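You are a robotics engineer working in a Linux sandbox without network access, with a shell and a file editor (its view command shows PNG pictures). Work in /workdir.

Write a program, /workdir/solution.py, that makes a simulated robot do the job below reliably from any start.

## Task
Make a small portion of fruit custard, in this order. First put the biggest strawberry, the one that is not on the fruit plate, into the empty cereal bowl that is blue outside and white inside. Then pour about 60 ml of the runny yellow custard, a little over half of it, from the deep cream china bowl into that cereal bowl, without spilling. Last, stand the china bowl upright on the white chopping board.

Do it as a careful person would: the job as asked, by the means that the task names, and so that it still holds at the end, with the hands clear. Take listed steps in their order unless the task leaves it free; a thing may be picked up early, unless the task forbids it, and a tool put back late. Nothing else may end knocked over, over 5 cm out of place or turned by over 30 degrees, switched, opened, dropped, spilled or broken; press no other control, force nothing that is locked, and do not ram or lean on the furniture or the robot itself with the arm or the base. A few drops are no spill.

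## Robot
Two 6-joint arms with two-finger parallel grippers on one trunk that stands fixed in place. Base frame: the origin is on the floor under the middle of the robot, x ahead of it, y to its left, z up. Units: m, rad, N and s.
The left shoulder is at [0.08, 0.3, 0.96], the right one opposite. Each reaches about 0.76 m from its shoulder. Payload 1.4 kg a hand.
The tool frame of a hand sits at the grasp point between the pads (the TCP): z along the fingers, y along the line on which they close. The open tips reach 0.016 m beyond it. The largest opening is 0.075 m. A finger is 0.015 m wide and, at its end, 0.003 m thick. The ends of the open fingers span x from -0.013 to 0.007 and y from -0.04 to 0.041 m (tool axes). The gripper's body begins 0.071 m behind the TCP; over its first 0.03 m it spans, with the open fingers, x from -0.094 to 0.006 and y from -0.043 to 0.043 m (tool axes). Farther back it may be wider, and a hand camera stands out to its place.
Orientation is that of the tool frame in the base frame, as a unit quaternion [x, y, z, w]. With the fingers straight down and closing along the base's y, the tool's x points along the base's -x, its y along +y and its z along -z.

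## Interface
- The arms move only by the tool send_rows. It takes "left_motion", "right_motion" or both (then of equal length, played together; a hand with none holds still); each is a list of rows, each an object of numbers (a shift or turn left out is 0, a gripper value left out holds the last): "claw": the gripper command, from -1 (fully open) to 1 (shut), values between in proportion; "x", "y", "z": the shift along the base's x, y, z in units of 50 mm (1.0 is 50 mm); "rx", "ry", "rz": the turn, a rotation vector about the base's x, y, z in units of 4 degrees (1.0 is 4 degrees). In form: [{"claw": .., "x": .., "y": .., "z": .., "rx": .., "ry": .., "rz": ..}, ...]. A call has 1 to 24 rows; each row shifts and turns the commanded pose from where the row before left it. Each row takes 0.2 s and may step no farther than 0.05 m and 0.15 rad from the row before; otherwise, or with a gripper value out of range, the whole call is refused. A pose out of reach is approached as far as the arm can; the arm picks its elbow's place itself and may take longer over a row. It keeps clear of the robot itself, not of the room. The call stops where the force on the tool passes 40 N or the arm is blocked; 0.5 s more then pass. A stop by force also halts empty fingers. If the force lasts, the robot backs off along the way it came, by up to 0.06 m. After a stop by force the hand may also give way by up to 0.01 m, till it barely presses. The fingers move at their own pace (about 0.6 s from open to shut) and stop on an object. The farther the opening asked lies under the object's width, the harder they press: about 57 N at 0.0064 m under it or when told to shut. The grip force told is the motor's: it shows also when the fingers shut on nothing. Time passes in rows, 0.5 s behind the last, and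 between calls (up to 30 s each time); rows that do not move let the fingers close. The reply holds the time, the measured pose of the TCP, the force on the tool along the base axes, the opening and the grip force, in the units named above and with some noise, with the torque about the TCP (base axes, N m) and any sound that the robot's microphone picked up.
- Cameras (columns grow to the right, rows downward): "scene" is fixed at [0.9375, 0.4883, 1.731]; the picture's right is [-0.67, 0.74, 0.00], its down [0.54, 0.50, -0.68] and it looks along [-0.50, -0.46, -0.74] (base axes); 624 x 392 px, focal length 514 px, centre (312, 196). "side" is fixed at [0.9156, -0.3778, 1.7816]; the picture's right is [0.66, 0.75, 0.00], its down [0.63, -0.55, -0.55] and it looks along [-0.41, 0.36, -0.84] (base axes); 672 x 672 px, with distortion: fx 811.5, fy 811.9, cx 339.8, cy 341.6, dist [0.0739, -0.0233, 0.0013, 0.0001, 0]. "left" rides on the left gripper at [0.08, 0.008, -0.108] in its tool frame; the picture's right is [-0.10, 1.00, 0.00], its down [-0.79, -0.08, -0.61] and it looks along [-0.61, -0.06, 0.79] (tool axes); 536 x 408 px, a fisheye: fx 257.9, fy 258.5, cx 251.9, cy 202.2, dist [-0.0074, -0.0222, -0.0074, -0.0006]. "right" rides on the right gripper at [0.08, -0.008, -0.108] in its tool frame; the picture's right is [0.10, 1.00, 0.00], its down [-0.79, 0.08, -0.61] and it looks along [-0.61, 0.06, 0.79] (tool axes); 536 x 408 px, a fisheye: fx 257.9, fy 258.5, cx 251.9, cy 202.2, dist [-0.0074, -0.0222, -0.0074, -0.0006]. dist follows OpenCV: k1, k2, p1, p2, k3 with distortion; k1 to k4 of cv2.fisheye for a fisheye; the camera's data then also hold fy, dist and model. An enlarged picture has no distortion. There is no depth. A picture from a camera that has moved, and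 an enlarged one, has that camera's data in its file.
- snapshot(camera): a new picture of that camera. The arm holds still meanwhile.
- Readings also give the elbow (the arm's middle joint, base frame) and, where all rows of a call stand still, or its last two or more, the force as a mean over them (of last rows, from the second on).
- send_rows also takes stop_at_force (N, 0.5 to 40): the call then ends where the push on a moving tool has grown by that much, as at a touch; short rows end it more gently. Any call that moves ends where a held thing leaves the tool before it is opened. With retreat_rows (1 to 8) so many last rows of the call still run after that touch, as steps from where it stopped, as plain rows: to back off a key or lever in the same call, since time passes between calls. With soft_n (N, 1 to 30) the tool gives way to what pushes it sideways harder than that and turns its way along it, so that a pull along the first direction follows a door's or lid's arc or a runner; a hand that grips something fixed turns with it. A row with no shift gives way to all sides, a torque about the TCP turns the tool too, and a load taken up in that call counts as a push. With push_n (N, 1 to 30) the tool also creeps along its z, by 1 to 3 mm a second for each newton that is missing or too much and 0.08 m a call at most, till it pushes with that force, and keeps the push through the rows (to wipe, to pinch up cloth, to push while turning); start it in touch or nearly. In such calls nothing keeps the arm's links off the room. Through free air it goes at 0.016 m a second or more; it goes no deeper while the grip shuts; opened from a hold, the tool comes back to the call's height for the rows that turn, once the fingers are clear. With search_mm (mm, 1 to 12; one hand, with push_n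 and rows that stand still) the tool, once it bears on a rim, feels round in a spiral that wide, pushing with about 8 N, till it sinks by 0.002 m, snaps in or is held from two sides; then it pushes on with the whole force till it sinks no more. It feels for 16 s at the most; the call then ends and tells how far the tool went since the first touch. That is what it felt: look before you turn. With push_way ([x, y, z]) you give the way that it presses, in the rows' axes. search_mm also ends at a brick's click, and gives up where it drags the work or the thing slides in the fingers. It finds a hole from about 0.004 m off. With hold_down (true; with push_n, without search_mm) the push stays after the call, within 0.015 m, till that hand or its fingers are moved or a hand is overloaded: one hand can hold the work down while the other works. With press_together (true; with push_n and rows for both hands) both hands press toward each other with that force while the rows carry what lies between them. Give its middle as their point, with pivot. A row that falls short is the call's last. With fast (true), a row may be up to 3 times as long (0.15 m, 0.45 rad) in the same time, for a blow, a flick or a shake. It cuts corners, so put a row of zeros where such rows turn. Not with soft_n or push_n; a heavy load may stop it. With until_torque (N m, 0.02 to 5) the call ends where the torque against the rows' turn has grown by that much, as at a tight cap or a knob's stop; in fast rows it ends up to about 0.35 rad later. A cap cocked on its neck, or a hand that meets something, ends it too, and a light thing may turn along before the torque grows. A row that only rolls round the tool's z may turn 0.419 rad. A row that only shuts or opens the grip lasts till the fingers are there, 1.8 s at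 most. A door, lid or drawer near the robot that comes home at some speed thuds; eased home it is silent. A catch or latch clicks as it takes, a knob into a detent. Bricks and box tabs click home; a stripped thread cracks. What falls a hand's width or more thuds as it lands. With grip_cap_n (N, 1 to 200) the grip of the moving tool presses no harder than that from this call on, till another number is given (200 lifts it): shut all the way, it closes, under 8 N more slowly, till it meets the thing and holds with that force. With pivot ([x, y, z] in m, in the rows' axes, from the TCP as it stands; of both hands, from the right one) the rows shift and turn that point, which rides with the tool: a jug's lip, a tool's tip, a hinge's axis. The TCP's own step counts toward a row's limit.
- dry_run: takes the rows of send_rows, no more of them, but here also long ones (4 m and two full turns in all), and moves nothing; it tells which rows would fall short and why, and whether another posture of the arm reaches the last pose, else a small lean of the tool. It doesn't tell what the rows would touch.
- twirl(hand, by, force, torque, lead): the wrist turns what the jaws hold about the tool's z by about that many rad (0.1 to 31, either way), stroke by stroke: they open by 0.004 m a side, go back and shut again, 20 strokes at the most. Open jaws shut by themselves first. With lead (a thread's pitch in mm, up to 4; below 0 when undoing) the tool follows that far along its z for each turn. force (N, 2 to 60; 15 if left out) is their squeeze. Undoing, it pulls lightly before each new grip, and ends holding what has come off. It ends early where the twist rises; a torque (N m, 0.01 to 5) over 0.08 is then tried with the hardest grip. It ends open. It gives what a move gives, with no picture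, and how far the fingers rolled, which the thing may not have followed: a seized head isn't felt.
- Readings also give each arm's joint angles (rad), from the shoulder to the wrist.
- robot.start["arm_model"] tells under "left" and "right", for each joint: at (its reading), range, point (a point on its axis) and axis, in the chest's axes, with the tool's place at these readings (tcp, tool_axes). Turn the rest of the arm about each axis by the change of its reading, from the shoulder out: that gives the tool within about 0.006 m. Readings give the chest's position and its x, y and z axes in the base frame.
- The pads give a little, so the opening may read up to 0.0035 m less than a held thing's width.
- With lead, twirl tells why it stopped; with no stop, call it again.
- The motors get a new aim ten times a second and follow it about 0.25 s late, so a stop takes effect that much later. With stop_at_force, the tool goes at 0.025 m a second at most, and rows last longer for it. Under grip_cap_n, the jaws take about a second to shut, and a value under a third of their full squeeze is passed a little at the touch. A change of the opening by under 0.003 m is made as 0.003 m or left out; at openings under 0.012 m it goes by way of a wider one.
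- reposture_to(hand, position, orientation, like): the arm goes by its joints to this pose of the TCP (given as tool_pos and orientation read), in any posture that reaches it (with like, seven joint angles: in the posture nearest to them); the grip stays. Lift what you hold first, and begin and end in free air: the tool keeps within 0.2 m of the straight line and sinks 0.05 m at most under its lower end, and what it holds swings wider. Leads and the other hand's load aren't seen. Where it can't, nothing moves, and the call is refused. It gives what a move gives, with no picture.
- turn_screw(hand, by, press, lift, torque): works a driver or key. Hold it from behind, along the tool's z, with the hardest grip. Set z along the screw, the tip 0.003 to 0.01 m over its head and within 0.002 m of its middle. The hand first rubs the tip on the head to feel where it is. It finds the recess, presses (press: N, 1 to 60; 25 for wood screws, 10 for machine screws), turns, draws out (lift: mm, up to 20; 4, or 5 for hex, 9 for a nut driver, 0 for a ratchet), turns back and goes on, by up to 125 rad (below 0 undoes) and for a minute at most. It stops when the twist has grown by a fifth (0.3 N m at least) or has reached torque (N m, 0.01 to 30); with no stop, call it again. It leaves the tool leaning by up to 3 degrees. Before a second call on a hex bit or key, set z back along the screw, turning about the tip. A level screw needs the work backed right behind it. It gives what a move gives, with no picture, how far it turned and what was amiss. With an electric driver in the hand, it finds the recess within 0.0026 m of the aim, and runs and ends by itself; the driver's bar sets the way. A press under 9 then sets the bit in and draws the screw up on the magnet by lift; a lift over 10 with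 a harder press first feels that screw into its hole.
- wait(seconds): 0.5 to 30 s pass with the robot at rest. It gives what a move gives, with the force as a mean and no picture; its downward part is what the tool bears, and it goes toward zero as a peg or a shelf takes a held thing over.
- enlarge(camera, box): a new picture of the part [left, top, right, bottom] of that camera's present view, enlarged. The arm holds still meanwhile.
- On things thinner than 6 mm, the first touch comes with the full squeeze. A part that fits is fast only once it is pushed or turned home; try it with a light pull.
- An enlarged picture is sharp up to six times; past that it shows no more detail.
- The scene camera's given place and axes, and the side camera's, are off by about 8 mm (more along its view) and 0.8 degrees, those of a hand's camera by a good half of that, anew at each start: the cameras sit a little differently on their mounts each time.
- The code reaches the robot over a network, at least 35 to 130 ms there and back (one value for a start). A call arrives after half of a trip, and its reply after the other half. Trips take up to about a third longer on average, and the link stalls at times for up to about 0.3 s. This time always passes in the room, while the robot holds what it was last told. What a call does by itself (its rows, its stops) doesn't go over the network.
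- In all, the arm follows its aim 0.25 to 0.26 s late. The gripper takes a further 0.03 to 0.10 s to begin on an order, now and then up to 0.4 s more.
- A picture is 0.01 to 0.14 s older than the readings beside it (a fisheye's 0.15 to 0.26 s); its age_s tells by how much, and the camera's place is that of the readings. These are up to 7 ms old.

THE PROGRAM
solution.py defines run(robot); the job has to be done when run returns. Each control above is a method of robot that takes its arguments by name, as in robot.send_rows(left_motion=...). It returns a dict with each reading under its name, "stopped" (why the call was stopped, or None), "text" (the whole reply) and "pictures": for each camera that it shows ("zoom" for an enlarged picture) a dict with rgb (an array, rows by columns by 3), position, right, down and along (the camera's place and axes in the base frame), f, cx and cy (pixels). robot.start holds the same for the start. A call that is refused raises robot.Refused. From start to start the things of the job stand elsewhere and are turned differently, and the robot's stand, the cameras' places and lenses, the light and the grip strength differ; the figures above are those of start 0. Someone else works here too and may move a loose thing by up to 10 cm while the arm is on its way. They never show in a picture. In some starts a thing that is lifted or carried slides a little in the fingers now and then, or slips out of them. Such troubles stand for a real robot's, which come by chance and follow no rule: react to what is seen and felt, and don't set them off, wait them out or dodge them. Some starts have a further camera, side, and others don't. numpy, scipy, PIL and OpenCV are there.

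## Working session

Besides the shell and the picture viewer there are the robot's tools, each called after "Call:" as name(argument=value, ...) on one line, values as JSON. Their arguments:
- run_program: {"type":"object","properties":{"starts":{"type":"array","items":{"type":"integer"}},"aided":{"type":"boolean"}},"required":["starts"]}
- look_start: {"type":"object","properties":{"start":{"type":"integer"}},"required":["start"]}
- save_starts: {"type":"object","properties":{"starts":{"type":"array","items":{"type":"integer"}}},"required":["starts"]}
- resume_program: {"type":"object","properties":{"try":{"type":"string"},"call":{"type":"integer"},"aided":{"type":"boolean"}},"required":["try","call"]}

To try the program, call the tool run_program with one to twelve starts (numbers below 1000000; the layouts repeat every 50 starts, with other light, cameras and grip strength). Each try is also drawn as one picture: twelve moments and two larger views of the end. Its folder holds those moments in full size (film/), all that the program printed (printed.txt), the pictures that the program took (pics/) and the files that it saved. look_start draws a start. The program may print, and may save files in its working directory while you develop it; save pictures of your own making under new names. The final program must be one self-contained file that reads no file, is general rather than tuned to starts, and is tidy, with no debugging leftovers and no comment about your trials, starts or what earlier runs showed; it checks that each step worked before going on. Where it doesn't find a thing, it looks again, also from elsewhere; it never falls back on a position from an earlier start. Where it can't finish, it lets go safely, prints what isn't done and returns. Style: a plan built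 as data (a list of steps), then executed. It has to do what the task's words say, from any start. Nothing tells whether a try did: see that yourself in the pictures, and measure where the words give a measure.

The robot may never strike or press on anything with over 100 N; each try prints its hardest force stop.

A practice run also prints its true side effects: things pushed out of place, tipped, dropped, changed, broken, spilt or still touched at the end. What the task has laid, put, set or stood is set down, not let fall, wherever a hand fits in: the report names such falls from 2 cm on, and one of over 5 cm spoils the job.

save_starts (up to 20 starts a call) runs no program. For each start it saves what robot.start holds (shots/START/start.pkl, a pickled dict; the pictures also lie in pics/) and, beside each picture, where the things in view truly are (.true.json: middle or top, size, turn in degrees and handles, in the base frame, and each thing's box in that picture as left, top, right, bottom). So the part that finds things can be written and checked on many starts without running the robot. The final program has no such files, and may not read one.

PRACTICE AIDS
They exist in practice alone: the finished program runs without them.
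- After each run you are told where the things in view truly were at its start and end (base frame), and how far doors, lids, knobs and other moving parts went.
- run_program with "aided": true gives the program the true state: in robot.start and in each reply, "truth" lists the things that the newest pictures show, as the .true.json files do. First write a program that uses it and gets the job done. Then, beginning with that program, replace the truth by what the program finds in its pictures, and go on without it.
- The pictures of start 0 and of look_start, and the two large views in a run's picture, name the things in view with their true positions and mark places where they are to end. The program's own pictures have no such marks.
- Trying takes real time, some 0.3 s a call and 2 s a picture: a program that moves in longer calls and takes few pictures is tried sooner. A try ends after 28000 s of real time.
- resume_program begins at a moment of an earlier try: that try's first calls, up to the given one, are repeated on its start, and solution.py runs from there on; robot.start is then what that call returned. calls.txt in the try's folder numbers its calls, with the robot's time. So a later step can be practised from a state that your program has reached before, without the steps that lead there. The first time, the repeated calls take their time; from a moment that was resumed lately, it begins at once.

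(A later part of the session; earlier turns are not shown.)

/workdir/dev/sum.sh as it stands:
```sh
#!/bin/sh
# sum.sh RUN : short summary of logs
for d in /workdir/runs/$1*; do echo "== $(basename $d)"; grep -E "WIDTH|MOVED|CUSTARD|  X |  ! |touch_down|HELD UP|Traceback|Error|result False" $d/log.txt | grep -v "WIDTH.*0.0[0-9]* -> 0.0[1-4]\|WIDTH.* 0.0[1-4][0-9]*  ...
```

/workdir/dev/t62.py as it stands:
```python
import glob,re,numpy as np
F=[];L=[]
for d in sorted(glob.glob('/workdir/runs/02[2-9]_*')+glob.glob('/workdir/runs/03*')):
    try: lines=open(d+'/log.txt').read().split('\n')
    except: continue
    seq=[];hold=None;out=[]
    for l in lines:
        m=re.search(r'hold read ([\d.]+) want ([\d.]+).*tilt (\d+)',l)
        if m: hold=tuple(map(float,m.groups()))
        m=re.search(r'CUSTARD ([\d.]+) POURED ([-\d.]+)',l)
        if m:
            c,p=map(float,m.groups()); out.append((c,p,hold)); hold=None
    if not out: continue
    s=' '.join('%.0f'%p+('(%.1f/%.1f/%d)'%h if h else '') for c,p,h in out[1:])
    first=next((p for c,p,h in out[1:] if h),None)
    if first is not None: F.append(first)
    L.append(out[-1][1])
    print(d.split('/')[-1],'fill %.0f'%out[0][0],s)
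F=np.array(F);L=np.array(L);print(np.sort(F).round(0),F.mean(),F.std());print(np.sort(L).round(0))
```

Call:
run_program(starts=[5417,5720,5821,5922,6027,6130,6231,6333,6436,6539,6610,6715], aided=true)

```text
start 5417: the program ran to its end; ended at 157 s after 122 calls; force stops 0; side effects: none; picture: runs/030_start5417/film.png
truly, at the start (base frame, m): big strawberry middle [0.461, -0.164, 0.918], turned -38.0 degrees; cereal bowl middle [0.611, -0.072, 0.934], turned 169.0 degrees; deep china bowl middle [0.578, -0.342, 0.926], turned -4.0 degrees; chopping board top [0.506, 0.129, 0.912], turned 180.0 degrees; chopping board middle [0.506, 0.129, 0.906], turned 180.0 degrees; top counter drawer middle [0.632, -0.25, 0.771], slid to 0.0 (shut 0.0, open 0.475); spoon middle [0.682, -0.315, 0.909], turned 85.0 degrees; kitchen scale tare button middle [0.708, 0.289, 0.919], slid to -0.0 (shut 0.0, open 0.002); baking cupboard door middle [0.434, 0.363, 0.506], turned to 0.0 degrees (shut 0.0, open 108.0); second counter drawer middle [0.632, -0.25, 0.629], slid to 0.0 (shut 0.0, open 0.475)
truly, at the end (base frame, m): big strawberry middle [0.633, -0.062, 0.927], turned -34.0 degrees; cereal bowl middle [0.611, -0.072, 0.934], turned 169.0 degrees; deep china bowl middle [0.578, 0.11, 0.938], turned 43.0 degrees; chopping board top [0.506, 0.129, 0.912], turned 180.0 degrees; chopping board middle [0.506, 0.129, 0.906], turned 180.0 degrees; spoon middle [0.682, -0.315, 0.909], turned 85.0 degrees; top counter drawer middle [0.632, -0.25, 0.771], slid to 0.0 (shut 0.0, open 0.475)
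truly, parts that move: top counter drawer slides from 0 (shut) to 475 (open) mm: 0 at the start, 0 to 0 on the way, 0 at the end; kitchen scale tare button slides from 0 (shut) to 2 (open) mm: -0 at the start, -0 to -0 on the way, -0 at the end; baking cupboard door turns from 0 (shut) to 108 (open) degrees: 0 at the start, 0 to 0 on the way, 0 at the end; second counter drawer slides from 0 (shut) to 475 (open) mm: 0 at the start, 0 to 0 on the way, 0 at the end
Done, with about 63 ml of custard poured.

start 5720: the program ran to its end; ended at 212 s after 175 calls; force stops 0; side effects: none; picture: runs/030_start5720/film.png
truly, at the start (base frame, m): big strawberry middle [0.505, 0.008, 0.918], turned -151.0 degrees; cereal bowl middle [0.632, -0.066, 0.934], turned 84.0 degrees; deep china bowl middle [0.564, -0.283, 0.926], turned -168.0 degrees; chopping board top [0.556, 0.276, 0.912], turned -67.0 degrees; chopping board middle [0.556, 0.276, 0.906], turned -67.0 degrees; top counter drawer middle [0.682, -0.25, 0.771], slid to 0.0 (shut 0.0, open 0.475); spoon middle [0.732, -0.315, 0.909], turned 85.0 degrees; second counter drawer middle [0.682, -0.25, 0.629], slid to 0.0 (shut 0.0, open 0.475); baking cupboard door middle [0.484, 0.363, 0.506], turned to 0.0 degrees (shut 0.0, open 108.0); glass sugar bowl middle [0.82, -0.188, 0.926], turned -90.0 degrees
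truly, at the end (base frame, m): big strawberry middle [0.648, -0.056, 0.925], turned 35.0 degrees; cereal bowl middle [0.632, -0.066, 0.934], turned 84.0 degrees; deep china bowl middle [0.573, 0.174, 0.938], turned -128.0 degrees; chopping board top [0.556, 0.276, 0.912], turned -67.0 degrees; chopping board middle [0.556, 0.276, 0.906], turned -67.0 degrees; spoon middle [0.732, -0.315, 0.909], turned 85.0 degrees; top counter drawer middle [0.682, -0.25, 0.771], slid to 0.0 (shut 0.0, open 0.475)
truly, parts that move: top counter drawer slides from 0 (shut) to 475 (open) mm: 0 at the start, 0 to 0 on the way, 0 at the end; second counter drawer slides from 0 (shut) to 475 (open) mm: 0 at the start, 0 to 0 on the way, 0 at the end; baking cupboard door turns from 0 (shut) to 108 (open) degrees: 0 at the start, 0 to 0 on the way, 0 at the end; kitchen scale tare button slides from 0 (shut) to 2 (open) mm: -0 at the start, -0 to -0 on the way, -0 at the end
Trouble while trying to put the strawberry into the cereal bowl: the right arm was stopped: stopped in row 5 (right hand): the held thing left the tool; the commanded pose is now the measured one.
Done, with about 56 ml of custard poured.

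start 5821: the program ran to its end; ended at 192 s after 155 calls; force stops 0; side effects: none; picture: runs/030_start5821/film.png
truly, at the start (base frame, m): big strawberry middle [0.441, -0.138, 0.918], turned 132.0 degrees; cereal bowl middle [0.606, -0.074, 0.934], turned 6.0 degrees; deep china bowl middle [0.544, -0.301, 0.926], turned 51.0 degrees; chopping board top [0.491, 0.238, 0.912], turned -84.0 degrees; chopping board middle [0.491, 0.238, 0.906], turned -84.0 degrees; top counter drawer middle [0.632, -0.2, 0.771], slid to 0.0 (shut 0.0, open 0.475); spoon middle [0.682, -0.265, 0.909], turned 85.0 degrees; kitchen scale tare button middle [0.708, 0.339, 0.919], slid to -0.0 (shut 0.0, open 0.002); baking cupboard door middle [0.434, 0.413, 0.506], turned to 0.0 degrees (shut 0.0, open 108.0); second counter drawer middle [0.632, -0.2, 0.629], slid to 0.0 (shut 0.0, open 0.475)
truly, at the end (base frame, m): big strawberry middle [0.621, -0.06, 0.927], turned 125.0 degrees; cereal bowl middle [0.606, -0.074, 0.934], turned 6.0 degrees; deep china bowl middle [0.514, 0.18, 0.938], turned 98.0 degrees; chopping board top [0.491, 0.238, 0.912], turned -84.0 degrees; chopping board middle [0.491, 0.238, 0.906], turned -84.0 degrees; spoon middle [0.682, -0.265, 0.909], turned 85.0 degrees
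truly, parts that move: top counter drawer slides from 0 (shut) to 475 (open) mm: 0 at the start, 0 to 0 on the way, 0 at the end; kitchen scale tare button slides from 0 (shut) to 2 (open) mm: -0 at the start, -0 to -0 on the way, -0 at the end; baking cupboard door turns from 0 (shut) to 108 (open) degrees: 0 at the start, 0 to 0 on the way, 0 at the end; second counter drawer slides from 0 (shut) to 475 (open) mm: 0 at the start, 0 to 0 on the way, 0 at the end
Done, with about 59 ml of custard poured.

start 5922: the program ran to its end; ended at 218 s after 174 calls; force stops 0; side effects: none; picture: runs/030_start5922/film.png
truly, at the start (base frame, m): big strawberry middle [0.431, -0.16, 0.918], turned -71.0 degrees; cereal bowl middle [0.592, -0.095, 0.934], turned -90.0 degrees; deep china bowl middle [0.508, -0.285, 0.926], turned -131.0 degrees; chopping board top [0.497, 0.149, 0.912], turned 93.0 degrees; chopping board middle [0.497, 0.149, 0.906], turned 93.0 degrees; top counter drawer middle [0.632, -0.25, 0.771], slid to 0.0 (shut 0.0, open 0.475); spoon middle [0.682, -0.315, 0.909], turned 85.0 degrees; kitchen scale tare button middle [0.708, 0.289, 0.919], slid to -0.0 (shut 0.0, open 0.002); baking cupboard door middle [0.434, 0.363, 0.506], turned to 0.0 degrees (shut 0.0, open 108.0); second counter drawer middle [0.632, -0.25, 0.629], slid to 0.0 (shut 0.0, open 0.475)
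truly, at the end (base frame, m): big strawberry middle [0.612, -0.084, 0.927], turned -65.0 degrees; cereal bowl middle [0.592, -0.095, 0.934], turned -90.0 degrees; deep china bowl middle [0.517, 0.095, 0.938], turned -90.0 degrees; chopping board top [0.497, 0.149, 0.912], turned 93.0 degrees; chopping board middle [0.497, 0.149, 0.906], turned 93.0 degrees; spoon middle [0.682, -0.315, 0.909], turned 85.0 degrees; top counter drawer middle [0.632, -0.25, 0.771], slid to 0.0 (shut 0.0, open 0.475); kitchen scale tare button middle [0.708, 0.289, 0.919], slid to -0.0 (shut 0.0, open 0.002)
truly, parts that move: top counter drawer slides from 0 (shut) to 475 (open) mm: 0 at the start, 0 to 0 on the way, 0 at the end; kitchen scale tare button slides from 0 (shut) to 2 (open) mm: -0 at the start, -0 to -0 on the way, -0 at the end; baking cupboard door turns from 0 (shut) to 108 (open) degrees: 0 at the start, 0 to 0 on the way, 0 at the end; second counter drawer slides from 0 (shut) to 475 (open) mm: 0 at the start, 0 to 0 on the way, 0 at the end
Done, with about 58 ml of custard poured.

start 6027: the program ran to its end; ended at 214 s after 171 calls; force stops 0; side effects: none; picture: runs/030_start6027/film.png
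truly, at the start (base frame, m): big strawberry middle [0.432, -0.017, 0.918], turned -2.0 degrees; cereal bowl middle [0.592, -0.095, 0.934], turned -90.0 degrees; deep china bowl middle [0.523, -0.273, 0.926], turned 168.0 degrees; chopping board top [0.483, 0.206, 0.912], turned 99.0 degrees; chopping board middle [0.483, 0.206, 0.906], turned 99.0 degrees; top counter drawer middle [0.632, -0.25, 0.771], slid to 0.0 (shut 0.0, open 0.475); spoon middle [0.682, -0.315, 0.909], turned 85.0 degrees; kitchen scale tare button middle [0.708, 0.289, 0.919], slid to -0.0 (shut 0.0, open 0.002); baking cupboard door middle [0.434, 0.363, 0.506], turned to 0.0 degrees (shut 0.0, open 108.0); second counter drawer middle [0.632, -0.25, 0.629], slid to 0.0 (shut 0.0, open 0.475)
truly, at the end (base frame, m): big strawberry middle [0.613, -0.086, 0.926], turned -15.0 degrees; cereal bowl middle [0.592, -0.095, 0.934], turned -90.0 degrees; deep china bowl middle [0.518, 0.15, 0.938], turned -149.0 degrees; chopping board top [0.483, 0.206, 0.912], turned 99.0 degrees; chopping board middle [0.483, 0.206, 0.906], turned 99.0 degrees; spoon middle [0.682, -0.315, 0.909], turned 85.0 degrees; top counter drawer middle [0.632, -0.25, 0.771], slid to 0.0 (shut 0.0, open 0.475); kitchen scale tare button middle [0.708, 0.289, 0.919], slid to -0.0 (shut 0.0, open 0.002)
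truly, parts that move: top counter drawer slides from 0 (shut) to 475 (open) mm: 0 at the start, 0 to 0 on the way, 0 at the end; kitchen scale tare button slides from 0 (shut) to 2 (open) mm: -0 at the start, -0 to -0 on the way, -0 at the end; baking cupboard door turns from 0 (shut) to 108 (open) degrees: 0 at the start, 0 to 0 on the way, 0 at the end; second counter drawer slides from 0 (shut) to 475 (open) mm: 0 at the start, 0 to 0 on the way, 0 at the end
Done, with about 60 ml of custard poured.

start 6130: the program ran to its end; ended at 193 s after 149 calls; force stops 0; side effects: none; picture: runs/030_start6130/film.png
truly, at the start (base frame, m): big strawberry middle [0.434, -0.055, 0.918], turned -169.0 degrees; cereal bowl middle [0.586, -0.104, 0.934], turned 166.0 degrees; deep china bowl middle [0.556, -0.391, 0.926], turned 130.0 degrees; chopping board top [0.516, 0.156, 0.912], turned 91.0 degrees; chopping board middle [0.516, 0.156, 0.906], turned 91.0 degrees; top counter drawer middle [0.632, -0.3, 0.771], slid to 0.0 (shut 0.0, open 0.475); spoon middle [0.682, -0.365, 0.909], turned 85.0 degrees; baking cupboard door middle [0.434, 0.313, 0.506], turned to 0.0 degrees (shut 0.0, open 108.0); kitchen scale tare button middle [0.708, 0.239, 0.919], slid to -0.0 (shut 0.0, open 0.002); second counter drawer middle [0.632, -0.3, 0.629], slid to 0.0 (shut 0.0, open 0.475)
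truly, at the end (base frame, m): big strawberry middle [0.599, -0.105, 0.926], turned 178.0 degrees; cereal bowl middle [0.586, -0.104, 0.934], turned 166.0 degrees; deep china bowl middle [0.535, 0.09, 0.938], turned -179.0 degrees; chopping board top [0.516, 0.156, 0.912], turned 91.0 degrees; chopping board middle [0.516, 0.156, 0.906], turned 91.0 degrees; spoon middle [0.682, -0.365, 0.909], turned 85.0 degrees; top counter drawer middle [0.632, -0.3, 0.771], slid to 0.0 (shut 0.0, open 0.475)
truly, parts that move: top counter drawer slides from 0 (shut) to 475 (open) mm: 0 at the start, 0 to 0 on the way, 0 at the end; baking cupboard door turns from 0 (shut) to 108 (open) degrees: 0 at the start, 0 to 0 on the way, 0 at the end; kitchen scale tare button slides from 0 (shut) to 2 (open) mm: -0 at the start, -0 to -0 on the way, -0 at the end; second counter drawer slides from 0 (shut) to 475 (open) mm: 0 at the start, 0 to 0 on the way, 0 at the end
Done, with about 58 ml of custard poured.

start 6231: the program ran to its end; ended at 320 s after 256 calls; force stops 0; side effects: none; picture: runs/030_start6231/film.png
truly, at the start (base frame, m): big strawberry middle [0.413, -0.089, 0.918], turned 123.0 degrees; cereal bowl middle [0.537, -0.063, 0.934], turned -85.0 degrees; deep china bowl middle [0.454, -0.324, 0.926], turned 24.0 degrees; chopping board top [0.438, 0.228, 0.912], turned -78.0 degrees; top counter drawer middle [0.582, -0.25, 0.771], slid to 0.0 (shut 0.0, open 0.475); chopping board middle [0.438, 0.228, 0.906], turned -78.0 degrees; spoon middle [0.632, -0.315, 0.909], turned 85.0 degrees; second counter drawer middle [0.582, -0.25, 0.629], slid to 0.0 (shut 0.0, open 0.475); glass sugar bowl middle [0.72, -0.188,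 0.926], turned -90.0 degrees
truly, at the end (base frame, m): big strawberry middle [0.55, -0.056, 0.926], turned 129.0 degrees; cereal bowl middle [0.537, -0.063, 0.934], turned -85.0 degrees; deep china bowl middle [0.476, 0.183, 0.938], turned 64.0 degrees; chopping board top [0.438, 0.228, 0.912], turned -78.0 degrees; spoon middle [0.632, -0.315, 0.909], turned 85.0 degrees; top counter drawer middle [0.582, -0.25, 0.771], slid to 0.0 (shut 0.0, open 0.475)
truly, parts that move: top counter drawer slides from 0 (shut) to 475 (open) mm: 0 at the start, 0 to 0 on the way, 0 at the end; second counter drawer slides from 0 (shut) to 475 (open) mm: 0 at the start, 0 to 0 on the way, 0 at the end; kitchen scale tare button slides from 0 (shut) to 2 (open) mm: -0 at the start, -0 to -0 on the way, -0 at the end
Trouble while trying to pour 60 ml of custard into the cereal bowl: the china bowl has slid too far in the fingers.
Done, with about 57 ml of custard poured.

start 6333: the program ran to its end; ended at 195 s after 150 calls; force stops 0; side effects: none; picture: runs/030_start6333/film.png
truly, at the start (base frame, m): big strawberry middle [0.465, -0.018, 0.918], turned 163.0 degrees; cereal bowl middle [0.611, -0.091, 0.934], turned 79.0 degrees; deep china bowl middle [0.511, -0.258, 0.926], turned 88.0 degrees; chopping board top [0.511, 0.23, 0.912], turned -100.0 degrees; chopping board middle [0.511, 0.23, 0.906], turned -100.0 degrees; top counter drawer middle [0.632, -0.25, 0.771], slid to 0.0 (shut 0.0, open 0.475); spoon middle [0.682, -0.315, 0.909], turned 85.0 degrees; kitchen scale tare button middle [0.708, 0.289, 0.919], slid to -0.0 (shut 0.0, open 0.002); baking cupboard door middle [0.434, 0.363, 0.506], turned to 0.0 degrees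 (shut 0.0, open 108.0); second counter drawer middle [0.632, -0.25, 0.629], slid to 0.0 (shut 0.0, open 0.475)
truly, at the end (base frame, m): big strawberry middle [0.629, -0.084, 0.926], turned 152.0 degrees; cereal bowl middle [0.611, -0.091, 0.934], turned 79.0 degrees; deep china bowl middle [0.525, 0.17, 0.938], turned 128.0 degrees; chopping board top [0.511, 0.23, 0.912], turned -100.0 degrees; chopping board middle [0.511, 0.23, 0.906], turned -100.0 degrees; spoon middle [0.682, -0.315, 0.909], turned 85.0 degrees; top counter drawer middle [0.632, -0.25, 0.771], slid to 0.0 (shut 0.0, open 0.475)
truly, parts that move: top counter drawer slides from 0 (shut) to 475 (open) mm: 0 at the start, 0 to 0 on the way, 0 at the end; kitchen scale tare button slides from 0 (shut) to 2 (open) mm: -0 at the start, -0 to -0 on the way, -0 at the end; baking cupboard door turns from 0 (shut) to 108 (open) degrees: 0 at the start, 0 to 0 on the way, 0 at the end; second counter drawer slides from 0 (shut) to 475 (open) mm: 0 at the start, 0 to 0 on the way, 0 at the end
Done, with about 59 ml of custard poured.

start 6436: the program ran to its end; ended at 308 s after 242 calls; force stops 0; side effects: none; picture: runs/030_start6436/film.png
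truly, at the start (base frame, m): big strawberry middle [0.466, -0.074, 0.918], turned -64.0 degrees; cereal bowl middle [0.592, -0.095, 0.934], turned -90.0 degrees; deep china bowl middle [0.472, -0.258, 0.926], turned 155.0 degrees; chopping board top [0.528, 0.182, 0.912], turned -87.0 degrees; chopping board middle [0.528, 0.182, 0.906], turned -87.0 degrees; top counter drawer middle [0.632, -0.25, 0.771], slid to 0.0 (shut 0.0, open 0.475); spoon middle [0.682, -0.315, 0.909], turned 85.0 degrees; kitchen scale tare button middle [0.708, 0.289, 0.919], slid to -0.0 (shut 0.0, open 0.002); baking cupboard door middle [0.434, 0.363, 0.506], turned to 0.0 degrees (shut 0.0, open 108.0); second counter drawer middle [0.632, -0.25, 0.629], slid to 0.0 (shut 0.0, open 0.475)
truly, at the end (base frame, m): big strawberry middle [0.609, -0.083, 0.926], turned -50.0 degrees; cereal bowl middle [0.592, -0.095, 0.934], turned -90.0 degrees; deep china bowl middle [0.553, 0.132, 0.938], turned -171.0 degrees; chopping board top [0.528, 0.182, 0.912], turned -87.0 degrees; chopping board middle [0.528, 0.182, 0.906], turned -87.0 degrees; spoon middle [0.682, -0.315, 0.909], turned 85.0 degrees; top counter drawer middle [0.632, -0.25, 0.771], slid to 0.0 (shut 0.0, open 0.475); kitchen scale tare button middle [0.708, 0.289, 0.919], slid to -0.0 (shut 0.0, open 0.002)
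truly, parts that move: top counter drawer slides from 0 (shut) to 475 (open) mm: 0 at the start, 0 to 0 on the way, 0 at the end; kitchen scale tare button slides from 0 (shut) to 2 (open) mm: -0 at the start, -0 to -0 on the way, -0 at the end; baking cupboard door turns from 0 (shut) to 108 (open) degrees: 0 at the start, 0 to 0 on the way, 0 at the end; second counter drawer slides from 0 (shut) to 475 (open) mm: 0 at the start, 0 to 0 on the way, 0 at the end
Trouble while trying to pour 60 ml of custard into the cereal bowl: the china bowl has slid too far in the fingers.
Trouble while trying to pour 60 ml of custard into the cereal bowl: the right arm was stopped: stopped in row 7 (right hand): the held thing left the tool; the commanded pose is now the measured one.
Done, with about 60 ml of custard poured.

start 6539: the program ran to its end; ended at 256 s after 199 calls; force stops 0; side effects: none; picture: runs/030_start6539/film.png
truly, at the start (base frame, m): big strawberry middle [0.5, -0.154, 0.918], turned 3.0 degrees; cereal bowl middle [0.726, -0.038, 0.934], turned 85.0 degrees; deep china bowl middle [0.508, -0.289, 0.926], turned 7.0 degrees; chopping board top [0.568, 0.238, 0.912], turned -95.0 degrees; chopping board middle [0.568, 0.238, 0.906], turned -95.0 degrees; kitchen scale tare button middle [0.758, 0.289, 0.919], slid to -0.0 (shut 0.0, open 0.002); baking cupboard door middle [0.484, 0.363, 0.506], turned to 0.0 degrees (shut 0.0, open 108.0); top counter drawer middle [0.682, -0.25, 0.771], slid to 0.0 (shut 0.0, open 0.475); spoon middle [0.732, -0.315, 0.909], turned 85.0 degrees; kitchen scale middle [0.84, 0.35, 0.909], turned -86.0 degrees
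truly, at the end (base frame, m): big strawberry middle [0.712, -0.042, 0.928], turned -1.0 degrees; cereal bowl middle [0.69, -0.051, 0.934], turned 90.0 degrees; deep china bowl middle [0.548, 0.175, 0.938], turned 53.0 degrees; chopping board top [0.568, 0.238, 0.912], turned -95.0 degrees; chopping board middle [0.568, 0.238, 0.906], turned -95.0 degrees; kitchen scale tare button middle [0.758, 0.289, 0.919], slid to -0.0 (shut 0.0, open 0.002)
truly, parts that move: kitchen scale tare button slides from 0 (shut) to 2 (open) mm: -0 at the start, -0 to -0 on the way, -0 at the end; baking cupboard door turns from 0 (shut) to 108 (open) degrees: 0 at the start, 0 to 0 on the way, 0 at the end; top counter drawer slides from 0 (shut) to 475 (open) mm: 0 at the start, 0 to 0 on the way, 0 at the end; second counter drawer slides from 0 (shut) to 475 (open) mm: 0 at the start, 0 to 0 on the way, 0 at the end
Done, with about 59 ml of custard poured.

start 6610: the program ran to its end; ended at 197 s after 163 calls; force stops 0; side effects: none; picture: runs/030_start6610/film.png
truly, at the start (base frame, m): big strawberry middle [0.465, -0.183, 0.918], turned 156.0 degrees; cereal bowl middle [0.642, -0.145, 0.934], turned -90.0 degrees; deep china bowl middle [0.531, -0.306, 0.926], turned -17.0 degrees; chopping board top [0.557, 0.106, 0.912], turned 98.0 degrees; chopping board middle [0.557, 0.106, 0.906], turned 98.0 degrees; kitchen scale tare button middle [0.758, 0.239, 0.919], slid to -0.0 (shut 0.0, open 0.002); top counter drawer middle [0.682, -0.3, 0.771], slid to 0.0 (shut 0.0, open 0.475); baking cupboard door middle [0.484, 0.313, 0.506], turned to 0.0 degrees (shut 0.0, open 108.0); spoon middle [0.732, -0.365, 0.909], turned 85.0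 degrees; kitchen scale middle [0.84, 0.3, 0.909], turned -86.0 degrees
truly, at the end (base frame, m): big strawberry middle [0.652, -0.13, 0.927], turned -127.0 degrees; cereal bowl middle [0.642, -0.145, 0.934], turned -90.0 degrees; deep china bowl middle [0.581, 0.055, 0.938], turned 22.0 degrees; chopping board top [0.557, 0.106, 0.912], turned 99.0 degrees; chopping board middle [0.557, 0.106, 0.906], turned 99.0 degrees; kitchen scale tare button middle [0.758, 0.239, 0.919], slid to -0.0 (shut 0.0, open 0.002)
truly, parts that move: kitchen scale tare button slides from 0 (shut) to 2 (open) mm: -0 at the start, -0 to -0 on the way, -0 at the end; top counter drawer slides from 0 (shut) to 475 (open) mm: 0 at the start, 0 to 0 on the way, 0 at the end; baking cupboard door turns from 0 (shut) to 108 (open) degrees: 0 at the start, 0 to 0 on the way, 0 at the end; second counter drawer slides from 0 (shut) to 475 (open) mm: 0 at the start, 0 to 0 on the way, 0 at the end
Done, with about 61 ml of custard poured.

start 6715: the program ran to its end; ended at 256 s after 209 calls; force stops 0; side effects: none; picture: runs/030_start6715/film.png
truly, at the start (base frame, m): big strawberry middle [0.468, 0.062, 0.918], turned 60.0 degrees; cereal bowl middle [0.672, 0.03, 0.934], turned 171.0 degrees; deep china bowl middle [0.579, -0.267, 0.926], turned 157.0 degrees; chopping board top [0.58, 0.291, 0.912], turned 90.0 degrees; chopping board middle [0.58, 0.291, 0.906], turned 90.0 degrees; top counter drawer middle [0.682, -0.2, 0.771], slid to 0.0 (shut 0.0, open 0.475); spoon middle [0.732, -0.265, 0.909], turned 85.0 degrees; kitchen scale tare button middle [0.758, 0.339, 0.919], slid to -0.0 (shut 0.0, open 0.002); second counter drawer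 middle [0.682, -0.2, 0.629], slid to 0.0 (shut 0.0, open 0.475); baking cupboard door middle [0.484, 0.413, 0.506], turned to 0.0 degrees (shut 0.0, open 108.0)
truly, at the end (base frame, m): big strawberry middle [0.663, 0.034, 0.928], turned 50.0 degrees; cereal bowl middle [0.642, 0.02, 0.934], turned 170.0 degrees; deep china bowl middle [0.56, 0.233, 0.938], turned -173.0 degrees; chopping board top [0.58, 0.291, 0.912], turned 91.0 degrees; chopping board middle [0.58, 0.291, 0.906], turned 91.0 degrees; spoon middle [0.732, -0.265, 0.909], turned 85.0 degrees; kitchen scale tare button middle [0.758, 0.339, 0.919], slid to -0.0 (shut 0.0, open 0.002); top counter drawer middle [0.682, -0.2, 0.771], slid to 0.0 (shut 0.0, open 0.475)
truly, parts that move: top counter drawer slides from 0 (shut) to 475 (open) mm: 0 at the start, 0 to 0 on the way, 0 at the end; kitchen scale tare button slides from 0 (shut) to 2 (open) mm: -0 at the start, -0 to -0 on the way, -0 at the end; second counter drawer slides from 0 (shut) to 475 (open) mm: 0 at the start, 0 to 0 on the way, 0 at the end; baking cupboard door turns from 0 (shut) to 108 (open) degrees: 0 at the start, 0 to 0 on the way, 0 at the end
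Done, with about 57 ml of custard poured.
```

```bash
cd /workdir; sh dev/sum.sh 030_start5720 170; sh dev/sum.sh 030_start6436 170; sh dev/sum.sh 030_start6231 170; python dev/t62.py | grep 030_
```

```text
== 030_start5720
 23.7 come_down miss [-0.2 -1.0 7.4] HELD UP
 33.0 WIDTH call 27 send_rows 0.0336 -> 0.0 [0.6101, -0.0829, 1.0399]
 33.0 ! call 27 stopped in row 5 (right hand): the held thing left the tool; the commanded pose is now the measured one ['stopped in row 5 (right hand): the held thing le
 35.0 X swing Trouble('the right arm was stopped: stopped in row 5 (right hand): the held thing left the tool; the commanded pose is now the measured one')
 69.7 MOVED china [-4.0 0.0 1.0] call 54 send_rows hand [0.5365, -0.3302, 0.964]
 87.9 gauge CUSTARD 108.4 POURED 0.0
 102.2 WIDTH call 83 send_rows 0.0069 -> 0.0066 [0.6631, -0.1483, 1.0878]
 115.6 gauge CUSTARD 65.0 POURED 43.5
 145.7 gauge CUSTARD 59.2 POURED 49.3
 176.8 gauge CUSTARD 52.8 POURED 55.7
 196.8 touch_down z-h 20 14 4 2 2 1 TRUE china [573.0 175.0 938.0] tilt 1
== 030_start6436
 33.5 MOVED big straw [6.0 2.0 1.0] call 24 send_rows hand [0.5999, -0.0902, 0.9347]
 35.4 MOVED big straw [5.0 2.0 -3.0] call 26 send_rows hand [0.5981, -0.0921, 0.9312]
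 69.0 MOVED china [-3.0 2.0 2.0] call 50 send_rows hand [0.4515, -0.2991, 0.9321]
 71.9 MOVED china [-7.0 0.0 -1.0] call 52 send_rows hand [0.444, -0.2997, 0.9336]
 77.1 WIDTH call 55 send_rows 0.007 -> 0.0048 [0.4645, -0.2989, 1.0216]
 88.5 WIDTH call 65 send_rows 0.0048 -> 0.0044 [0.46, -0.292, 1.052]
 98.4 MOVED china [4.0 0.0 0.0] call 73 send_rows hand [0.4534, -0.2981, 0.9463]
 100.3 touch_down z-h 18 14 9 4 -1 -1 -2 -2 TRUE china [486.0 -255.0 928.0] tilt 5
 120.9 MOVED china [-3.0 3.0 1.0] call 92 send_rows hand [0.4674, -0.2974, 0.9328]
 123.8 MOVED china [-7.0 -1.0 -1.0] call 94 send_rows hand [0.4606, -0.2982, 0.9339]
 125.2 MOVED china [1.0 -1.0 4.0] call 95 send_rows hand [0.4613, -0.2985, 0.9376]
 128.9 WIDTH call 97 send_rows 0.0067 -> 0.0 [0.4878, -0.2972, 1.0285]
 128.9 ! call 97 stopped in row 7 (right hand): the held thing left the tool; the commanded pose is now the measured one ['stopped in row 7 (right hand): the held thing l
 131.1 X settle Trouble('the right arm was stopped: stopped in row 7 (right hand): the held thing left the tool; the commanded pose is now the measured one')
 148.8 MOVED china [-2.0 3.0 2.0] call 114 send_rows hand [0.465, -0.3164, 0.9322]
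 151.8 MOVED china [-6.0 0.0 0.0] call 116 send_rows hand [0.458, -0.3171, 0.9338]
 170.9 gauge CUSTARD 102.9 POURED 0.0
 186.8 WIDTH call 146 wait 0.0067 -> 0.0063 [0.6211, -0.182, 1.0571]
 201.9 gauge CUSTARD 61.0 POURED 41.9
 234.8 gauge CUSTARD 58.7 POURED 44.1
 270.0 gauge CUSTARD 42.9 POURED 60.0
 293.7 touch_down z-h 19 21 15 8 4 -1 -1 -1 -1 TRUE china [552.0 131.0 938.0] tilt 2
== 030_start6231
 34.5 MOVED big straw [4.0 2.0 -1.0] call 24 send_rows hand [0.5438, -0.0634, 0.931]
 67.2 MOVED china [-4.0 2.0 2.0] call 48 send_rows hand [0.4304, -0.3628, 0.9293]
 68.7 MOVED china [-4.0 1.0 -1.0] call 49 send_rows hand [0.4261, -0.3625, 0.9298]
 75.2 WIDTH call 53 send_rows 0.007 -> 0.0052 [0.4452, -0.3665, 1.0193]
 92.1 WIDTH call 66 send_rows 0.0052 -> 0.0048 [0.433, -0.3636, 0.9868]
 99.9 MOVED china [5.0 0.0 1.0] call 73 send_rows hand [0.4348, -0.3618, 0.9433]
 100.8 touch_down z-h 18 13 9 3 -1 -3 -3 -3 TRUE china [469.0 -324.0 928.0] tilt 6
 101.8 MOVED china [4.0 -1.0 -2.0] call 75 send_rows hand [0.4381, -0.3625, 0.9463]
 124.0 MOVED china [-4.0 0.0 -1.0] call 93 send_rows hand [0.4426, -0.3625, 0.9317]
 143.6 gauge CUSTARD 105.1 POURED 0.0
 163.6 WIDTH call 126 send_rows 0.0074 -> 0.007 [0.5817, -0.1527, 1.0508]
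 167.2 WIDTH call 128 send_rows 0.007 -> 0.0067 [0.5852, -0.1555, 1.0386]
 178.6 gauge CUSTARD 57.9 POURED 47.1
 203.5 WIDTH call 160 send_rows 0.0067 -> 0.0056 [0.577, -0.1631, 1.0307]
 213.3 gauge CUSTARD 57.5 POURED 47.6
 246.3 gauge CUSTARD 56.0 POURED 49.1
 281.3 gauge CUSTARD 48.3 POURED 56.8
 306.4 touch_down z-h 17 14 6 2 2 1 1 TRUE china [475.0 182.0 938.0] tilt 2
030_start5417 fill 102 63(39.2/38.3/42)
030_start5720 fill 108 44 49(36.6/36.3/37) 56(39.3/38.8/40)
030_start5821 fill 104 50(38.5/37.6/38) 59(41.0/40.4/41)
030_start5922 fill 110 39 44(35.9/35.8/35) 58(39.6/39.4/39)
030_start6027 fill 110 28 43(36.3/35.8/35) 60(41.2/40.3/40)
030_start6130 fill 105 54 58(37.8/37.2/40)
030_start6231 fill 105 47(38.2/37.3/38) 48(37.8/37.3/37) 49(37.8/37.3/37) 57(40.4/40.1/40)
030_start6333 fill 111 43(36.6/35.5/35) 59(41.0/40.6/40)
030_start6436 fill 103 42(38.6/37.9/38) 44(38.6/37.9/37) 60(43.0/42.3/42)
030_start6539 fill 108 45(37.0/36.4/36) 46(37.0/36.4/37) 59(40.4/40.1/40)
030_start6610 fill 111 37(36.4/35.6/34) 61(42.9/42.1/41)
030_start6715 fill 104 -1 57(38.6/37.6/40)
```

View /workdir/runs/030_start6436/film.png

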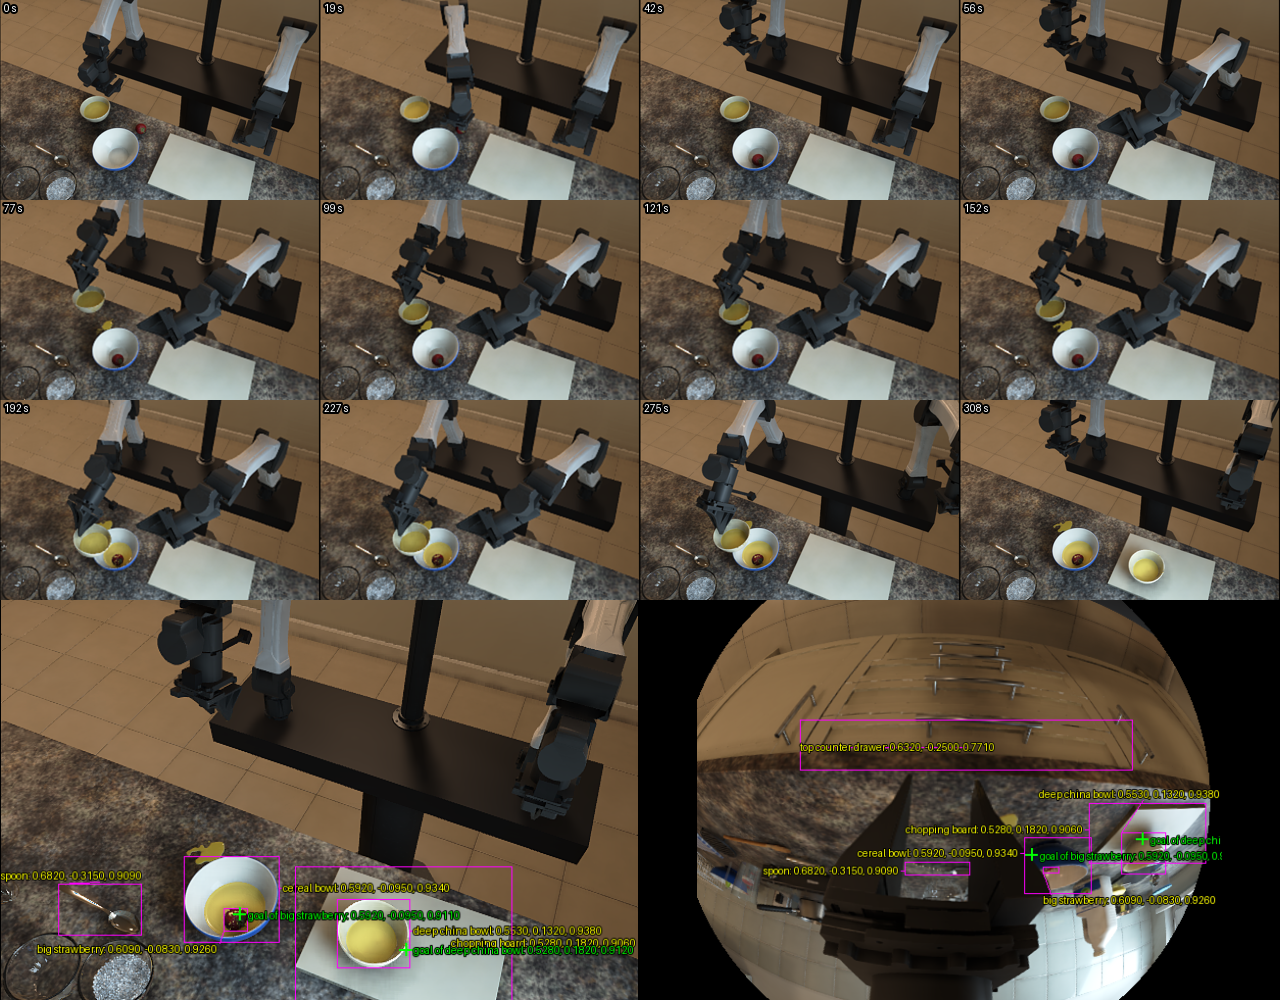

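```bash
cd /workdir && sed -n '1,200p' runs/030_start5720/log.txt | awk '$1>10 && $1<45' | cut -c1-260; echo; grep -h "shut (calls.*right" runs/029*/log.txt runs/030*/log.txt | awk '$1<60' | cut -c1-170 | grep "width 0.0[23]"
```

```text
  10.9   settle (calls 6-8) right to [505.1 2.0 1006.3] miss [0.5 0.3 -1.6] [-0.   0.3  0.1] elbow 0.81 trail [0.4 2.6 -4.7] [0.6 0.1 -7.1]
  10.9      find_berry 009_right [515.1 35.5 922.7] tilt 0.0 sup 1.00 err [10.1 27.5 4.7] truetilt 0
  10.9   level_by (calls 10-9) right lean [0. 0. 0.] shift [0.0 0.0 -4.7]
  10.9     berry_grip_pose [512.8 33.8 920.8] pitch 45 roll 0 rel [-2.3 -1.7 2.8]
  12.1   swing (calls 10-10) right at [513.4 33.6 1011.5] dq [-0.   -0.01 -0.   -0.    0.    0.  ]
  12.9   settle (calls 11-11) right to [512.8 33.8 1005.8] miss [-0.4 -0.5 -1.2] [ 0.1 -0.2 -0. ] elbow 1.06
  12.9      find_berry 012_right [504.5 34.2 921.6] tilt 0.0 sup 1.00 err [-0.5 26.2 3.6] truetilt 0
  12.9   level_by (calls 13-12) right lean [-0. -0.  0.] shift [0.0 0.0 -8.3]
  12.9     berry_grip_pose [502.4 32.7 921.1] pitch 40 roll 0 rel [-2.1 -1.5 3.1]
  15.6   settle (calls 13-14) right to [502.4 32.7 961.1] miss [-0.4 -0.3 -1.9] [-0.   0.2  0. ] elbow 1.11
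  15.6      find_berry 015_right [501.9 30.4 919.9] tilt 0.0 sup 1.00 err [-3.1 22.4 1.9] truetilt 0
  15.6   level_by (calls 16-15) right lean [-0.  0.  0.] shift [0.0 0.0 -10.2]
  15.6     berry_grip_pose [499.9 28.8 921.1] pitch 40 roll 0 rel [-2.1 -1.5 3.1]
  18.1   settle (calls 16-18) right to [499.9 28.8 961.1] miss [-0.2 -0.7 -0.9] [-0.3  0.2 -0. ] elbow 1.13 trail [0.9 2.1 -5.5] [-2.4 -1.9 -8.1]
  23.7   come_down (calls 19-24) miss [-0.2 -1.0 7.4] HELD UP
  27.5   shut (calls 25-25) right at [499.7 27.9 929.4] width 0.0336 force 2.7 TRUE big straw [502.0 10.0 918.0] tilt 1 TRUE china [564.0 -283.0 926.0] tilt 0
  29.4     berry_release_pose [657.5 -66.3 942.4] pitch 50 roll 0 rel [19.5 7.6 -25.6]
  33.0    WIDTH call 27 send_rows 0.0336 -> 0.0 [0.6101, -0.0829, 1.0399]
  33.0    ! call 27 stopped in row 5 (right hand): the held thing left the tool; the commanded pose is now the measured one ['stopped in row 5 (right hand): the held thing left the tool; the commanded pose is now the measured one']
  35.0   X swing Trouble('the right arm was stopped: stopped in row 5 (right hand): the held thing left the tool; the commanded pose is now the measured one')
  35.0   before open [610.7 -82.7 1028.2] w 0.0000  TRUE big straw [648.0 -56.0 925.0] tilt 119  TRUE china [564.0 -283.0 926.0] tilt 0  TRUE cereal bowl [632.0 -66.0 934.0] tilt 0
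  36.0    WIDTH call 29 send_rows 0.0 -> 0.03 [0.6106, -0.0827, 1.0384]
  38.6   swing (calls 30-30) right at [368.4 -297.7 1024.1] dq [ 0.   -0.   -0.01  0.    0.   -0.  ]

  20.4   shut (calls 15-15) right at [421.7 -171.7 923.4] width 0.0350 force 6.3 TRUE big straw [427.0 -170.0 918.0] tilt 0 TRUE china [538.0 -414.0 926.0] tilt 0
  21.0   shut (calls 17-17) right at [534.2 -47.4 919.7] width 0.0350 force 6.7 TRUE big straw [537.0 -37.0 918.0] tilt 0 TRUE china [587.0 -309.0 926.0] tilt 0
  19.7   shut (calls 14-14) right at [461.9 -27.2 923.3] width 0.0349 force 5.9 TRUE big straw [466.0 -24.0 918.0] tilt 0 TRUE china [544.0 -352.0 926.0] tilt 0
  20.4   shut (calls 15-15) right at [409.7 -28.9 923.3] width 0.0371 force 4.8 TRUE big straw [416.0 -20.0 918.0] tilt 1 TRUE china [455.0 -283.0 926.0] tilt 0
  18.4   shut (calls 13-13) right at [462.1 -159.9 924.0] width 0.0338 force 16.9 TRUE big straw [461.0 -165.0 918.0] tilt 0 TRUE china [578.0 -342.0 926.0] tilt 0
  20.6   shut (calls 16-16) right at [470.4 62.2 920.0] width 0.0369 force 4.0 TRUE big straw [475.0 75.0 918.0] tilt 0 TRUE china [552.0 -269.0 926.0] tilt 0
  20.6   shut (calls 15-15) right at [442.6 -59.6 922.4] width 0.0345 force 4.5 TRUE big straw [447.0 -58.0 918.0] tilt 1 TRUE china [529.0 -371.0 926.0] tilt 0
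  17.7   shut (calls 13-13) right at [462.1 -160.0 923.4] width 0.0340 force 18.0 TRUE big straw [461.0 -165.0 918.0] tilt 1 TRUE china [578.0 -342.0 926.0] tilt 0
  27.5   shut (calls 25-25) right at [499.7 27.9 929.4] width 0.0336 force 2.7 TRUE big straw [502.0 10.0 918.0] tilt 1 TRUE china [564.0 -283.0 926.0] tilt 0
  17.1   shut (calls 12-12) right at [430.8 -144.2 917.8] width 0.0357 force 4.2 TRUE big straw [438.0 -134.0 918.0] tilt 0 TRUE china [544.0 -301.0 926.0] tilt 0
  18.2   shut (calls 14-14) right at [425.0 -165.3 923.8] width 0.0369 force 3.9 TRUE big straw [432.0 -161.0 918.0] tilt 0 TRUE china [508.0 -285.0 926.0] tilt 0
  19.3   shut (calls 14-14) right at [430.0 -18.3 919.9] width 0.0356 force 3.9 TRUE big straw [431.0 -16.0 918.0] tilt 0 TRUE china [523.0 -273.0 926.0] tilt 0
  17.8   shut (calls 12-12) right at [432.6 -52.4 923.2] width 0.0344 force 6.0 TRUE big straw [434.0 -55.0 918.0] tilt 0 TRUE china [556.0 -391.0 926.0] tilt 0
  19.9   shut (calls 14-14) right at [410.2 -92.0 922.3] width 0.0344 force 7.2 TRUE big straw [413.0 -89.0 918.0] tilt 0 TRUE china [454.0 -324.0 926.0] tilt 0
  20.8   shut (calls 15-15) right at [470.9 -21.5 920.8] width 0.0355 force 3.8 TRUE big straw [467.0 -21.0 918.0] tilt 0 TRUE china [511.0 -258.0 926.0] tilt 0
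  19.4   shut (calls 14-14) right at [459.1 -77.9 923.3] width 0.0355 force 3.8 TRUE big straw [466.0 -74.0 918.0] tilt 0 TRUE china [472.0 -258.0 926.0] tilt 0
  49.1   shut (calls 36-36) right at [496.1 -153.8 923.0] width 0.0355 force 3.5 TRUE big straw [500.0 -154.0 918.0] tilt 0 TRUE china [508.0 -289.0 926.0] tilt 0
  19.9   shut (calls 16-16) right at [454.0 -192.0 921.9] width 0.0336 force 6.9 TRUE big straw [466.0 -184.0 918.0] tilt 0 TRUE china [531.0 -306.0 926.0] tilt 0
  46.4   shut (calls 34-34) right at [460.1 66.2 919.4] width 0.0344 force 6.0 TRUE big straw [469.0 61.0 918.0] tilt 1 TRUE china [579.0 -267.0 926.0] tilt 0
```

```bash
cd /workdir && for d in runs/02[2-9]* runs/03*; do [ -f $d/log.txt ] || continue; a=$(grep -B1 -m1 -E "shut \(calls.*right.*width 0.0[23]" $d/log.txt | sed 's/TRUE china.*//; s/(calls [0-9-]*)//; s/  */ /g' | tr '\n' ' ' | cut -c1-170); s=$(grep -c "WIDTH.* 0.03[0-9]* -> 0.0 " $d/log.txt); h=$(echo "$a" | grep -c HELD); [ "$s$h" != "00" ] && echo "$(basename $d) slip=$s $a"; done; ls runs | grep -c "^02[2-9]\|^03"
```

```text
025_start1337 slip=1  15.7 come_down miss [-0.4 0.3 2.1]  19.3 shut right at [496.1 74.4 920.9] width 0.0340 force 18.1 TRUE big straw [497.0 67.0 918.0] tilt 0  
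027_start2226 slip=1  42.5 come_down miss [0.9 -0.0 0.7]  46.6 shut right at [556.6 -35.5 921.2] width 0.0357 force 6.1 TRUE big straw [564.0 -28.0 918.0] tilt 0  
027_start2409 slip=1  26.9 MOVED big straw [-1.0 -6.0 0.0] call 26 send_rows hand [0.532, -0.1325, 0.9148]  26.9 shut right at [532.0 -132.5 923.4] width 0.0317 force 6.5 TRUE big straw [513.
028_start4006 slip=1  49.8 come_down miss [1.1 0.2 1.6]  53.4 shut right at [463.0 14.8 921.7] width 0.0368 force 4.8 TRUE big straw [463.0 25.0 918.0] tilt 0  
030_start5720 slip=1  23.7 come_down miss [-0.2 -1.0 7.4] HELD UP  27.5 shut right at [499.7 27.9 929.4] width 0.0336 force 2.7 TRUE big straw [502.0 10.0 918.0] tilt 1  
030_start6715 slip=1  42.1 come_down miss [-1.8 0.2 0.7]  46.4 shut right at [460.1 66.2 919.4] width 0.0344 force 6.0 TRUE big straw [469.0 61.0 918.0] tilt 1  
58
```

```bash
cd /workdir && for d in runs/025_start1337 runs/027_start2226 runs/027_start2409 runs/028_start4006 runs/030_start6715; do echo == $d; grep -m1 -B2 -A4 -E "WIDTH.* 0.03[0-9]* -> 0.0 " $d/log.txt | cut -c1-200; done
```

```text
== runs/025_start1337
 160.4      find_china 127_scene [453.3 249.3 963.9] tilt 0.9 sup 0.88 err [-12.7 -0.7 0.9] truetilt 0
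 160.4      find_china 128_side [463.9 248.5 948.3] tilt 2.4 sup 0.79 err [-2.1 -1.5 -14.7] truetilt 0
 163.2    WIDTH call 129 send_rows 0.0361 -> 0.0 [0.2745, 0.3009, 1.0282]
 163.2   swing (calls 129-129) left at [272.2 293.7 1024.2] dq [ 0.   -0.    0.01  0.    0.    0.  ]
 163.2      find_china 130_scene [453.6 252.3 961.7] tilt 0.9 sup 0.84 err [-12.4 2.3 -1.3] truetilt 0
 163.2      find_china 131_side [463.9 248.6 948.5] tilt 2.3 sup 0.80 err [-2.1 -1.4 -14.5] truetilt 0
 163.2   before open [272.2 293.7 1024.2] w 0.0000  TRUE big straw [611.0 -49.0 926.0] tilt 0  TRUE china [466.0 250.0 938.0] tilt 0  TRUE cereal bowl [601.0 -57.0 934.0] tilt 0
== runs/027_start2226
 206.1      find_board 174_scene [624.0 284.0 912.0] tilt 90.0 sup 0.95 err [5.0 -1.0 0.0] truetilt 0
 206.1      find_china 174_scene [563.3 -122.2 962.9] tilt 1.7 sup 0.85 err [10.3 9.8 11.9] truetilt 0
 208.2    WIDTH call 175 send_rows 0.037 -> 0.0 [0.3669, 0.3016, 1.0283]
 208.2   swing (calls 175-175) left at [384.3 296.2 1006.8] dq [-0.   -0.    0.01  0.    0.    0.  ]
 208.2      find_china 176_scene [563.4 -121.9 963.2] tilt 1.7 sup 0.85 err [10.4 10.1 12.2] truetilt 0
 208.2   before open [384.3 296.2 1006.8] w 0.0000  TRUE big straw [684.0 0.0 929.0] tilt 21  TRUE china [553.0 -132.0 926.0] tilt 0  TRUE cereal bowl [659.0 -4.0 934.0] tilt 0
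 209.5    WIDTH call 177 send_rows 0.0 -> 0.038 [0.3669, 0.3011, 1.0282]
== runs/027_start2409
 295.2   swing (calls 249-249) left at [367.6 298.4 1025.1] dq [ 0.02  0.03 -0.03  0.01  0.    0.02]
 295.2      find_china 248_left [599.0 57.8 952.6] tilt 2.2 sup 0.93 err [-3.0 -1.2 1.6] truetilt 0
 296.4    WIDTH call 250 send_rows 0.0354 -> 0.0 [0.3653, 0.3013, 1.0302]
 296.4   swing (calls 250-250) left at [361.0 304.8 1025.5] dq [ 0. -0.  0.  0.  0. -0.]
 296.4      find_china 251_scene None
 298.8   swing (calls 252-252) left at [286.8 502.5 1026.0] dq [-0.   -0.01  0.01 -0.01  0.   -0.  ]
 299.6   swing (calls 253-253) right at [290.4 -497.8 1036.5] dq [-0.01 -0.    0.01  0.01 -0.   -0.  ]
== runs/028_start4006
 245.7      find_board 183_scene [556.0 352.0 912.0] tilt 90.0 sup 1.13 err [3.0 2.0 0.0] truetilt 0
 245.7      find_china 183_scene [576.0 114.5 967.3] tilt 0.5 sup 1.00 err [13.0 12.5 16.3] truetilt 0
 248.1    WIDTH call 184 send_rows 0.0368 -> 0.0 [0.2759, 0.3011, 1.0296]
 248.1   swing (calls 184-184) left at [287.0 307.1 1022.4] dq [ 0.   -0.    0.01 -0.    0.    0.01]
 248.1      find_china 185_scene [576.0 114.6 967.4] tilt 0.5 sup 1.00 err [13.0 12.6 16.4] truetilt 0
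 248.1   before open [287.0 307.1 1022.4] w 0.0000  TRUE big straw [653.0 -48.0 920.0] tilt 119  TRUE china [563.0 102.0 926.0] tilt 0  TRUE cereal bowl [662.0 -40.0 934.0] tilt 0
 249.6    WIDTH call 186 send_rows 0.0 -> 0.0368 [0.2752, 0.3005, 1.0301]
== runs/030_start6715
 198.8      find_china 164_scene [594.7 -133.4 975.9] tilt 1.2 sup 1.00 err [6.7 3.6 24.9] truetilt 0
 198.8      find_china 165_side [590.8 -125.7 963.7] tilt 1.0 sup 1.00 err [2.8 11.3 12.7] truetilt 0
 201.9    WIDTH call 166 send_rows 0.0352 -> 0.0 [0.3655, 0.3021, 1.0306]
 201.9   swing (calls 166-166) left at [366.2 304.7 1028.5] dq [-0.    0.    0.    0.    0.    0.01]
 201.9      find_china 167_scene [594.8 -133.4 976.1] tilt 1.2 sup 1.00 err [6.8 3.6 25.1] truetilt 0
 201.9      find_china 168_side [590.8 -125.7 963.7] tilt 1.0 sup 1.00 err [2.8 11.3 12.7] truetilt 0
 201.9   before open [366.2 304.7 1028.5] w 0.0000  TRUE big straw [663.0 34.0 928.0] tilt 30  TRUE china [588.0 -137.0 926.0] tilt 0  TRUE cereal bowl [642.0 20.0 934.0] tilt 0
```

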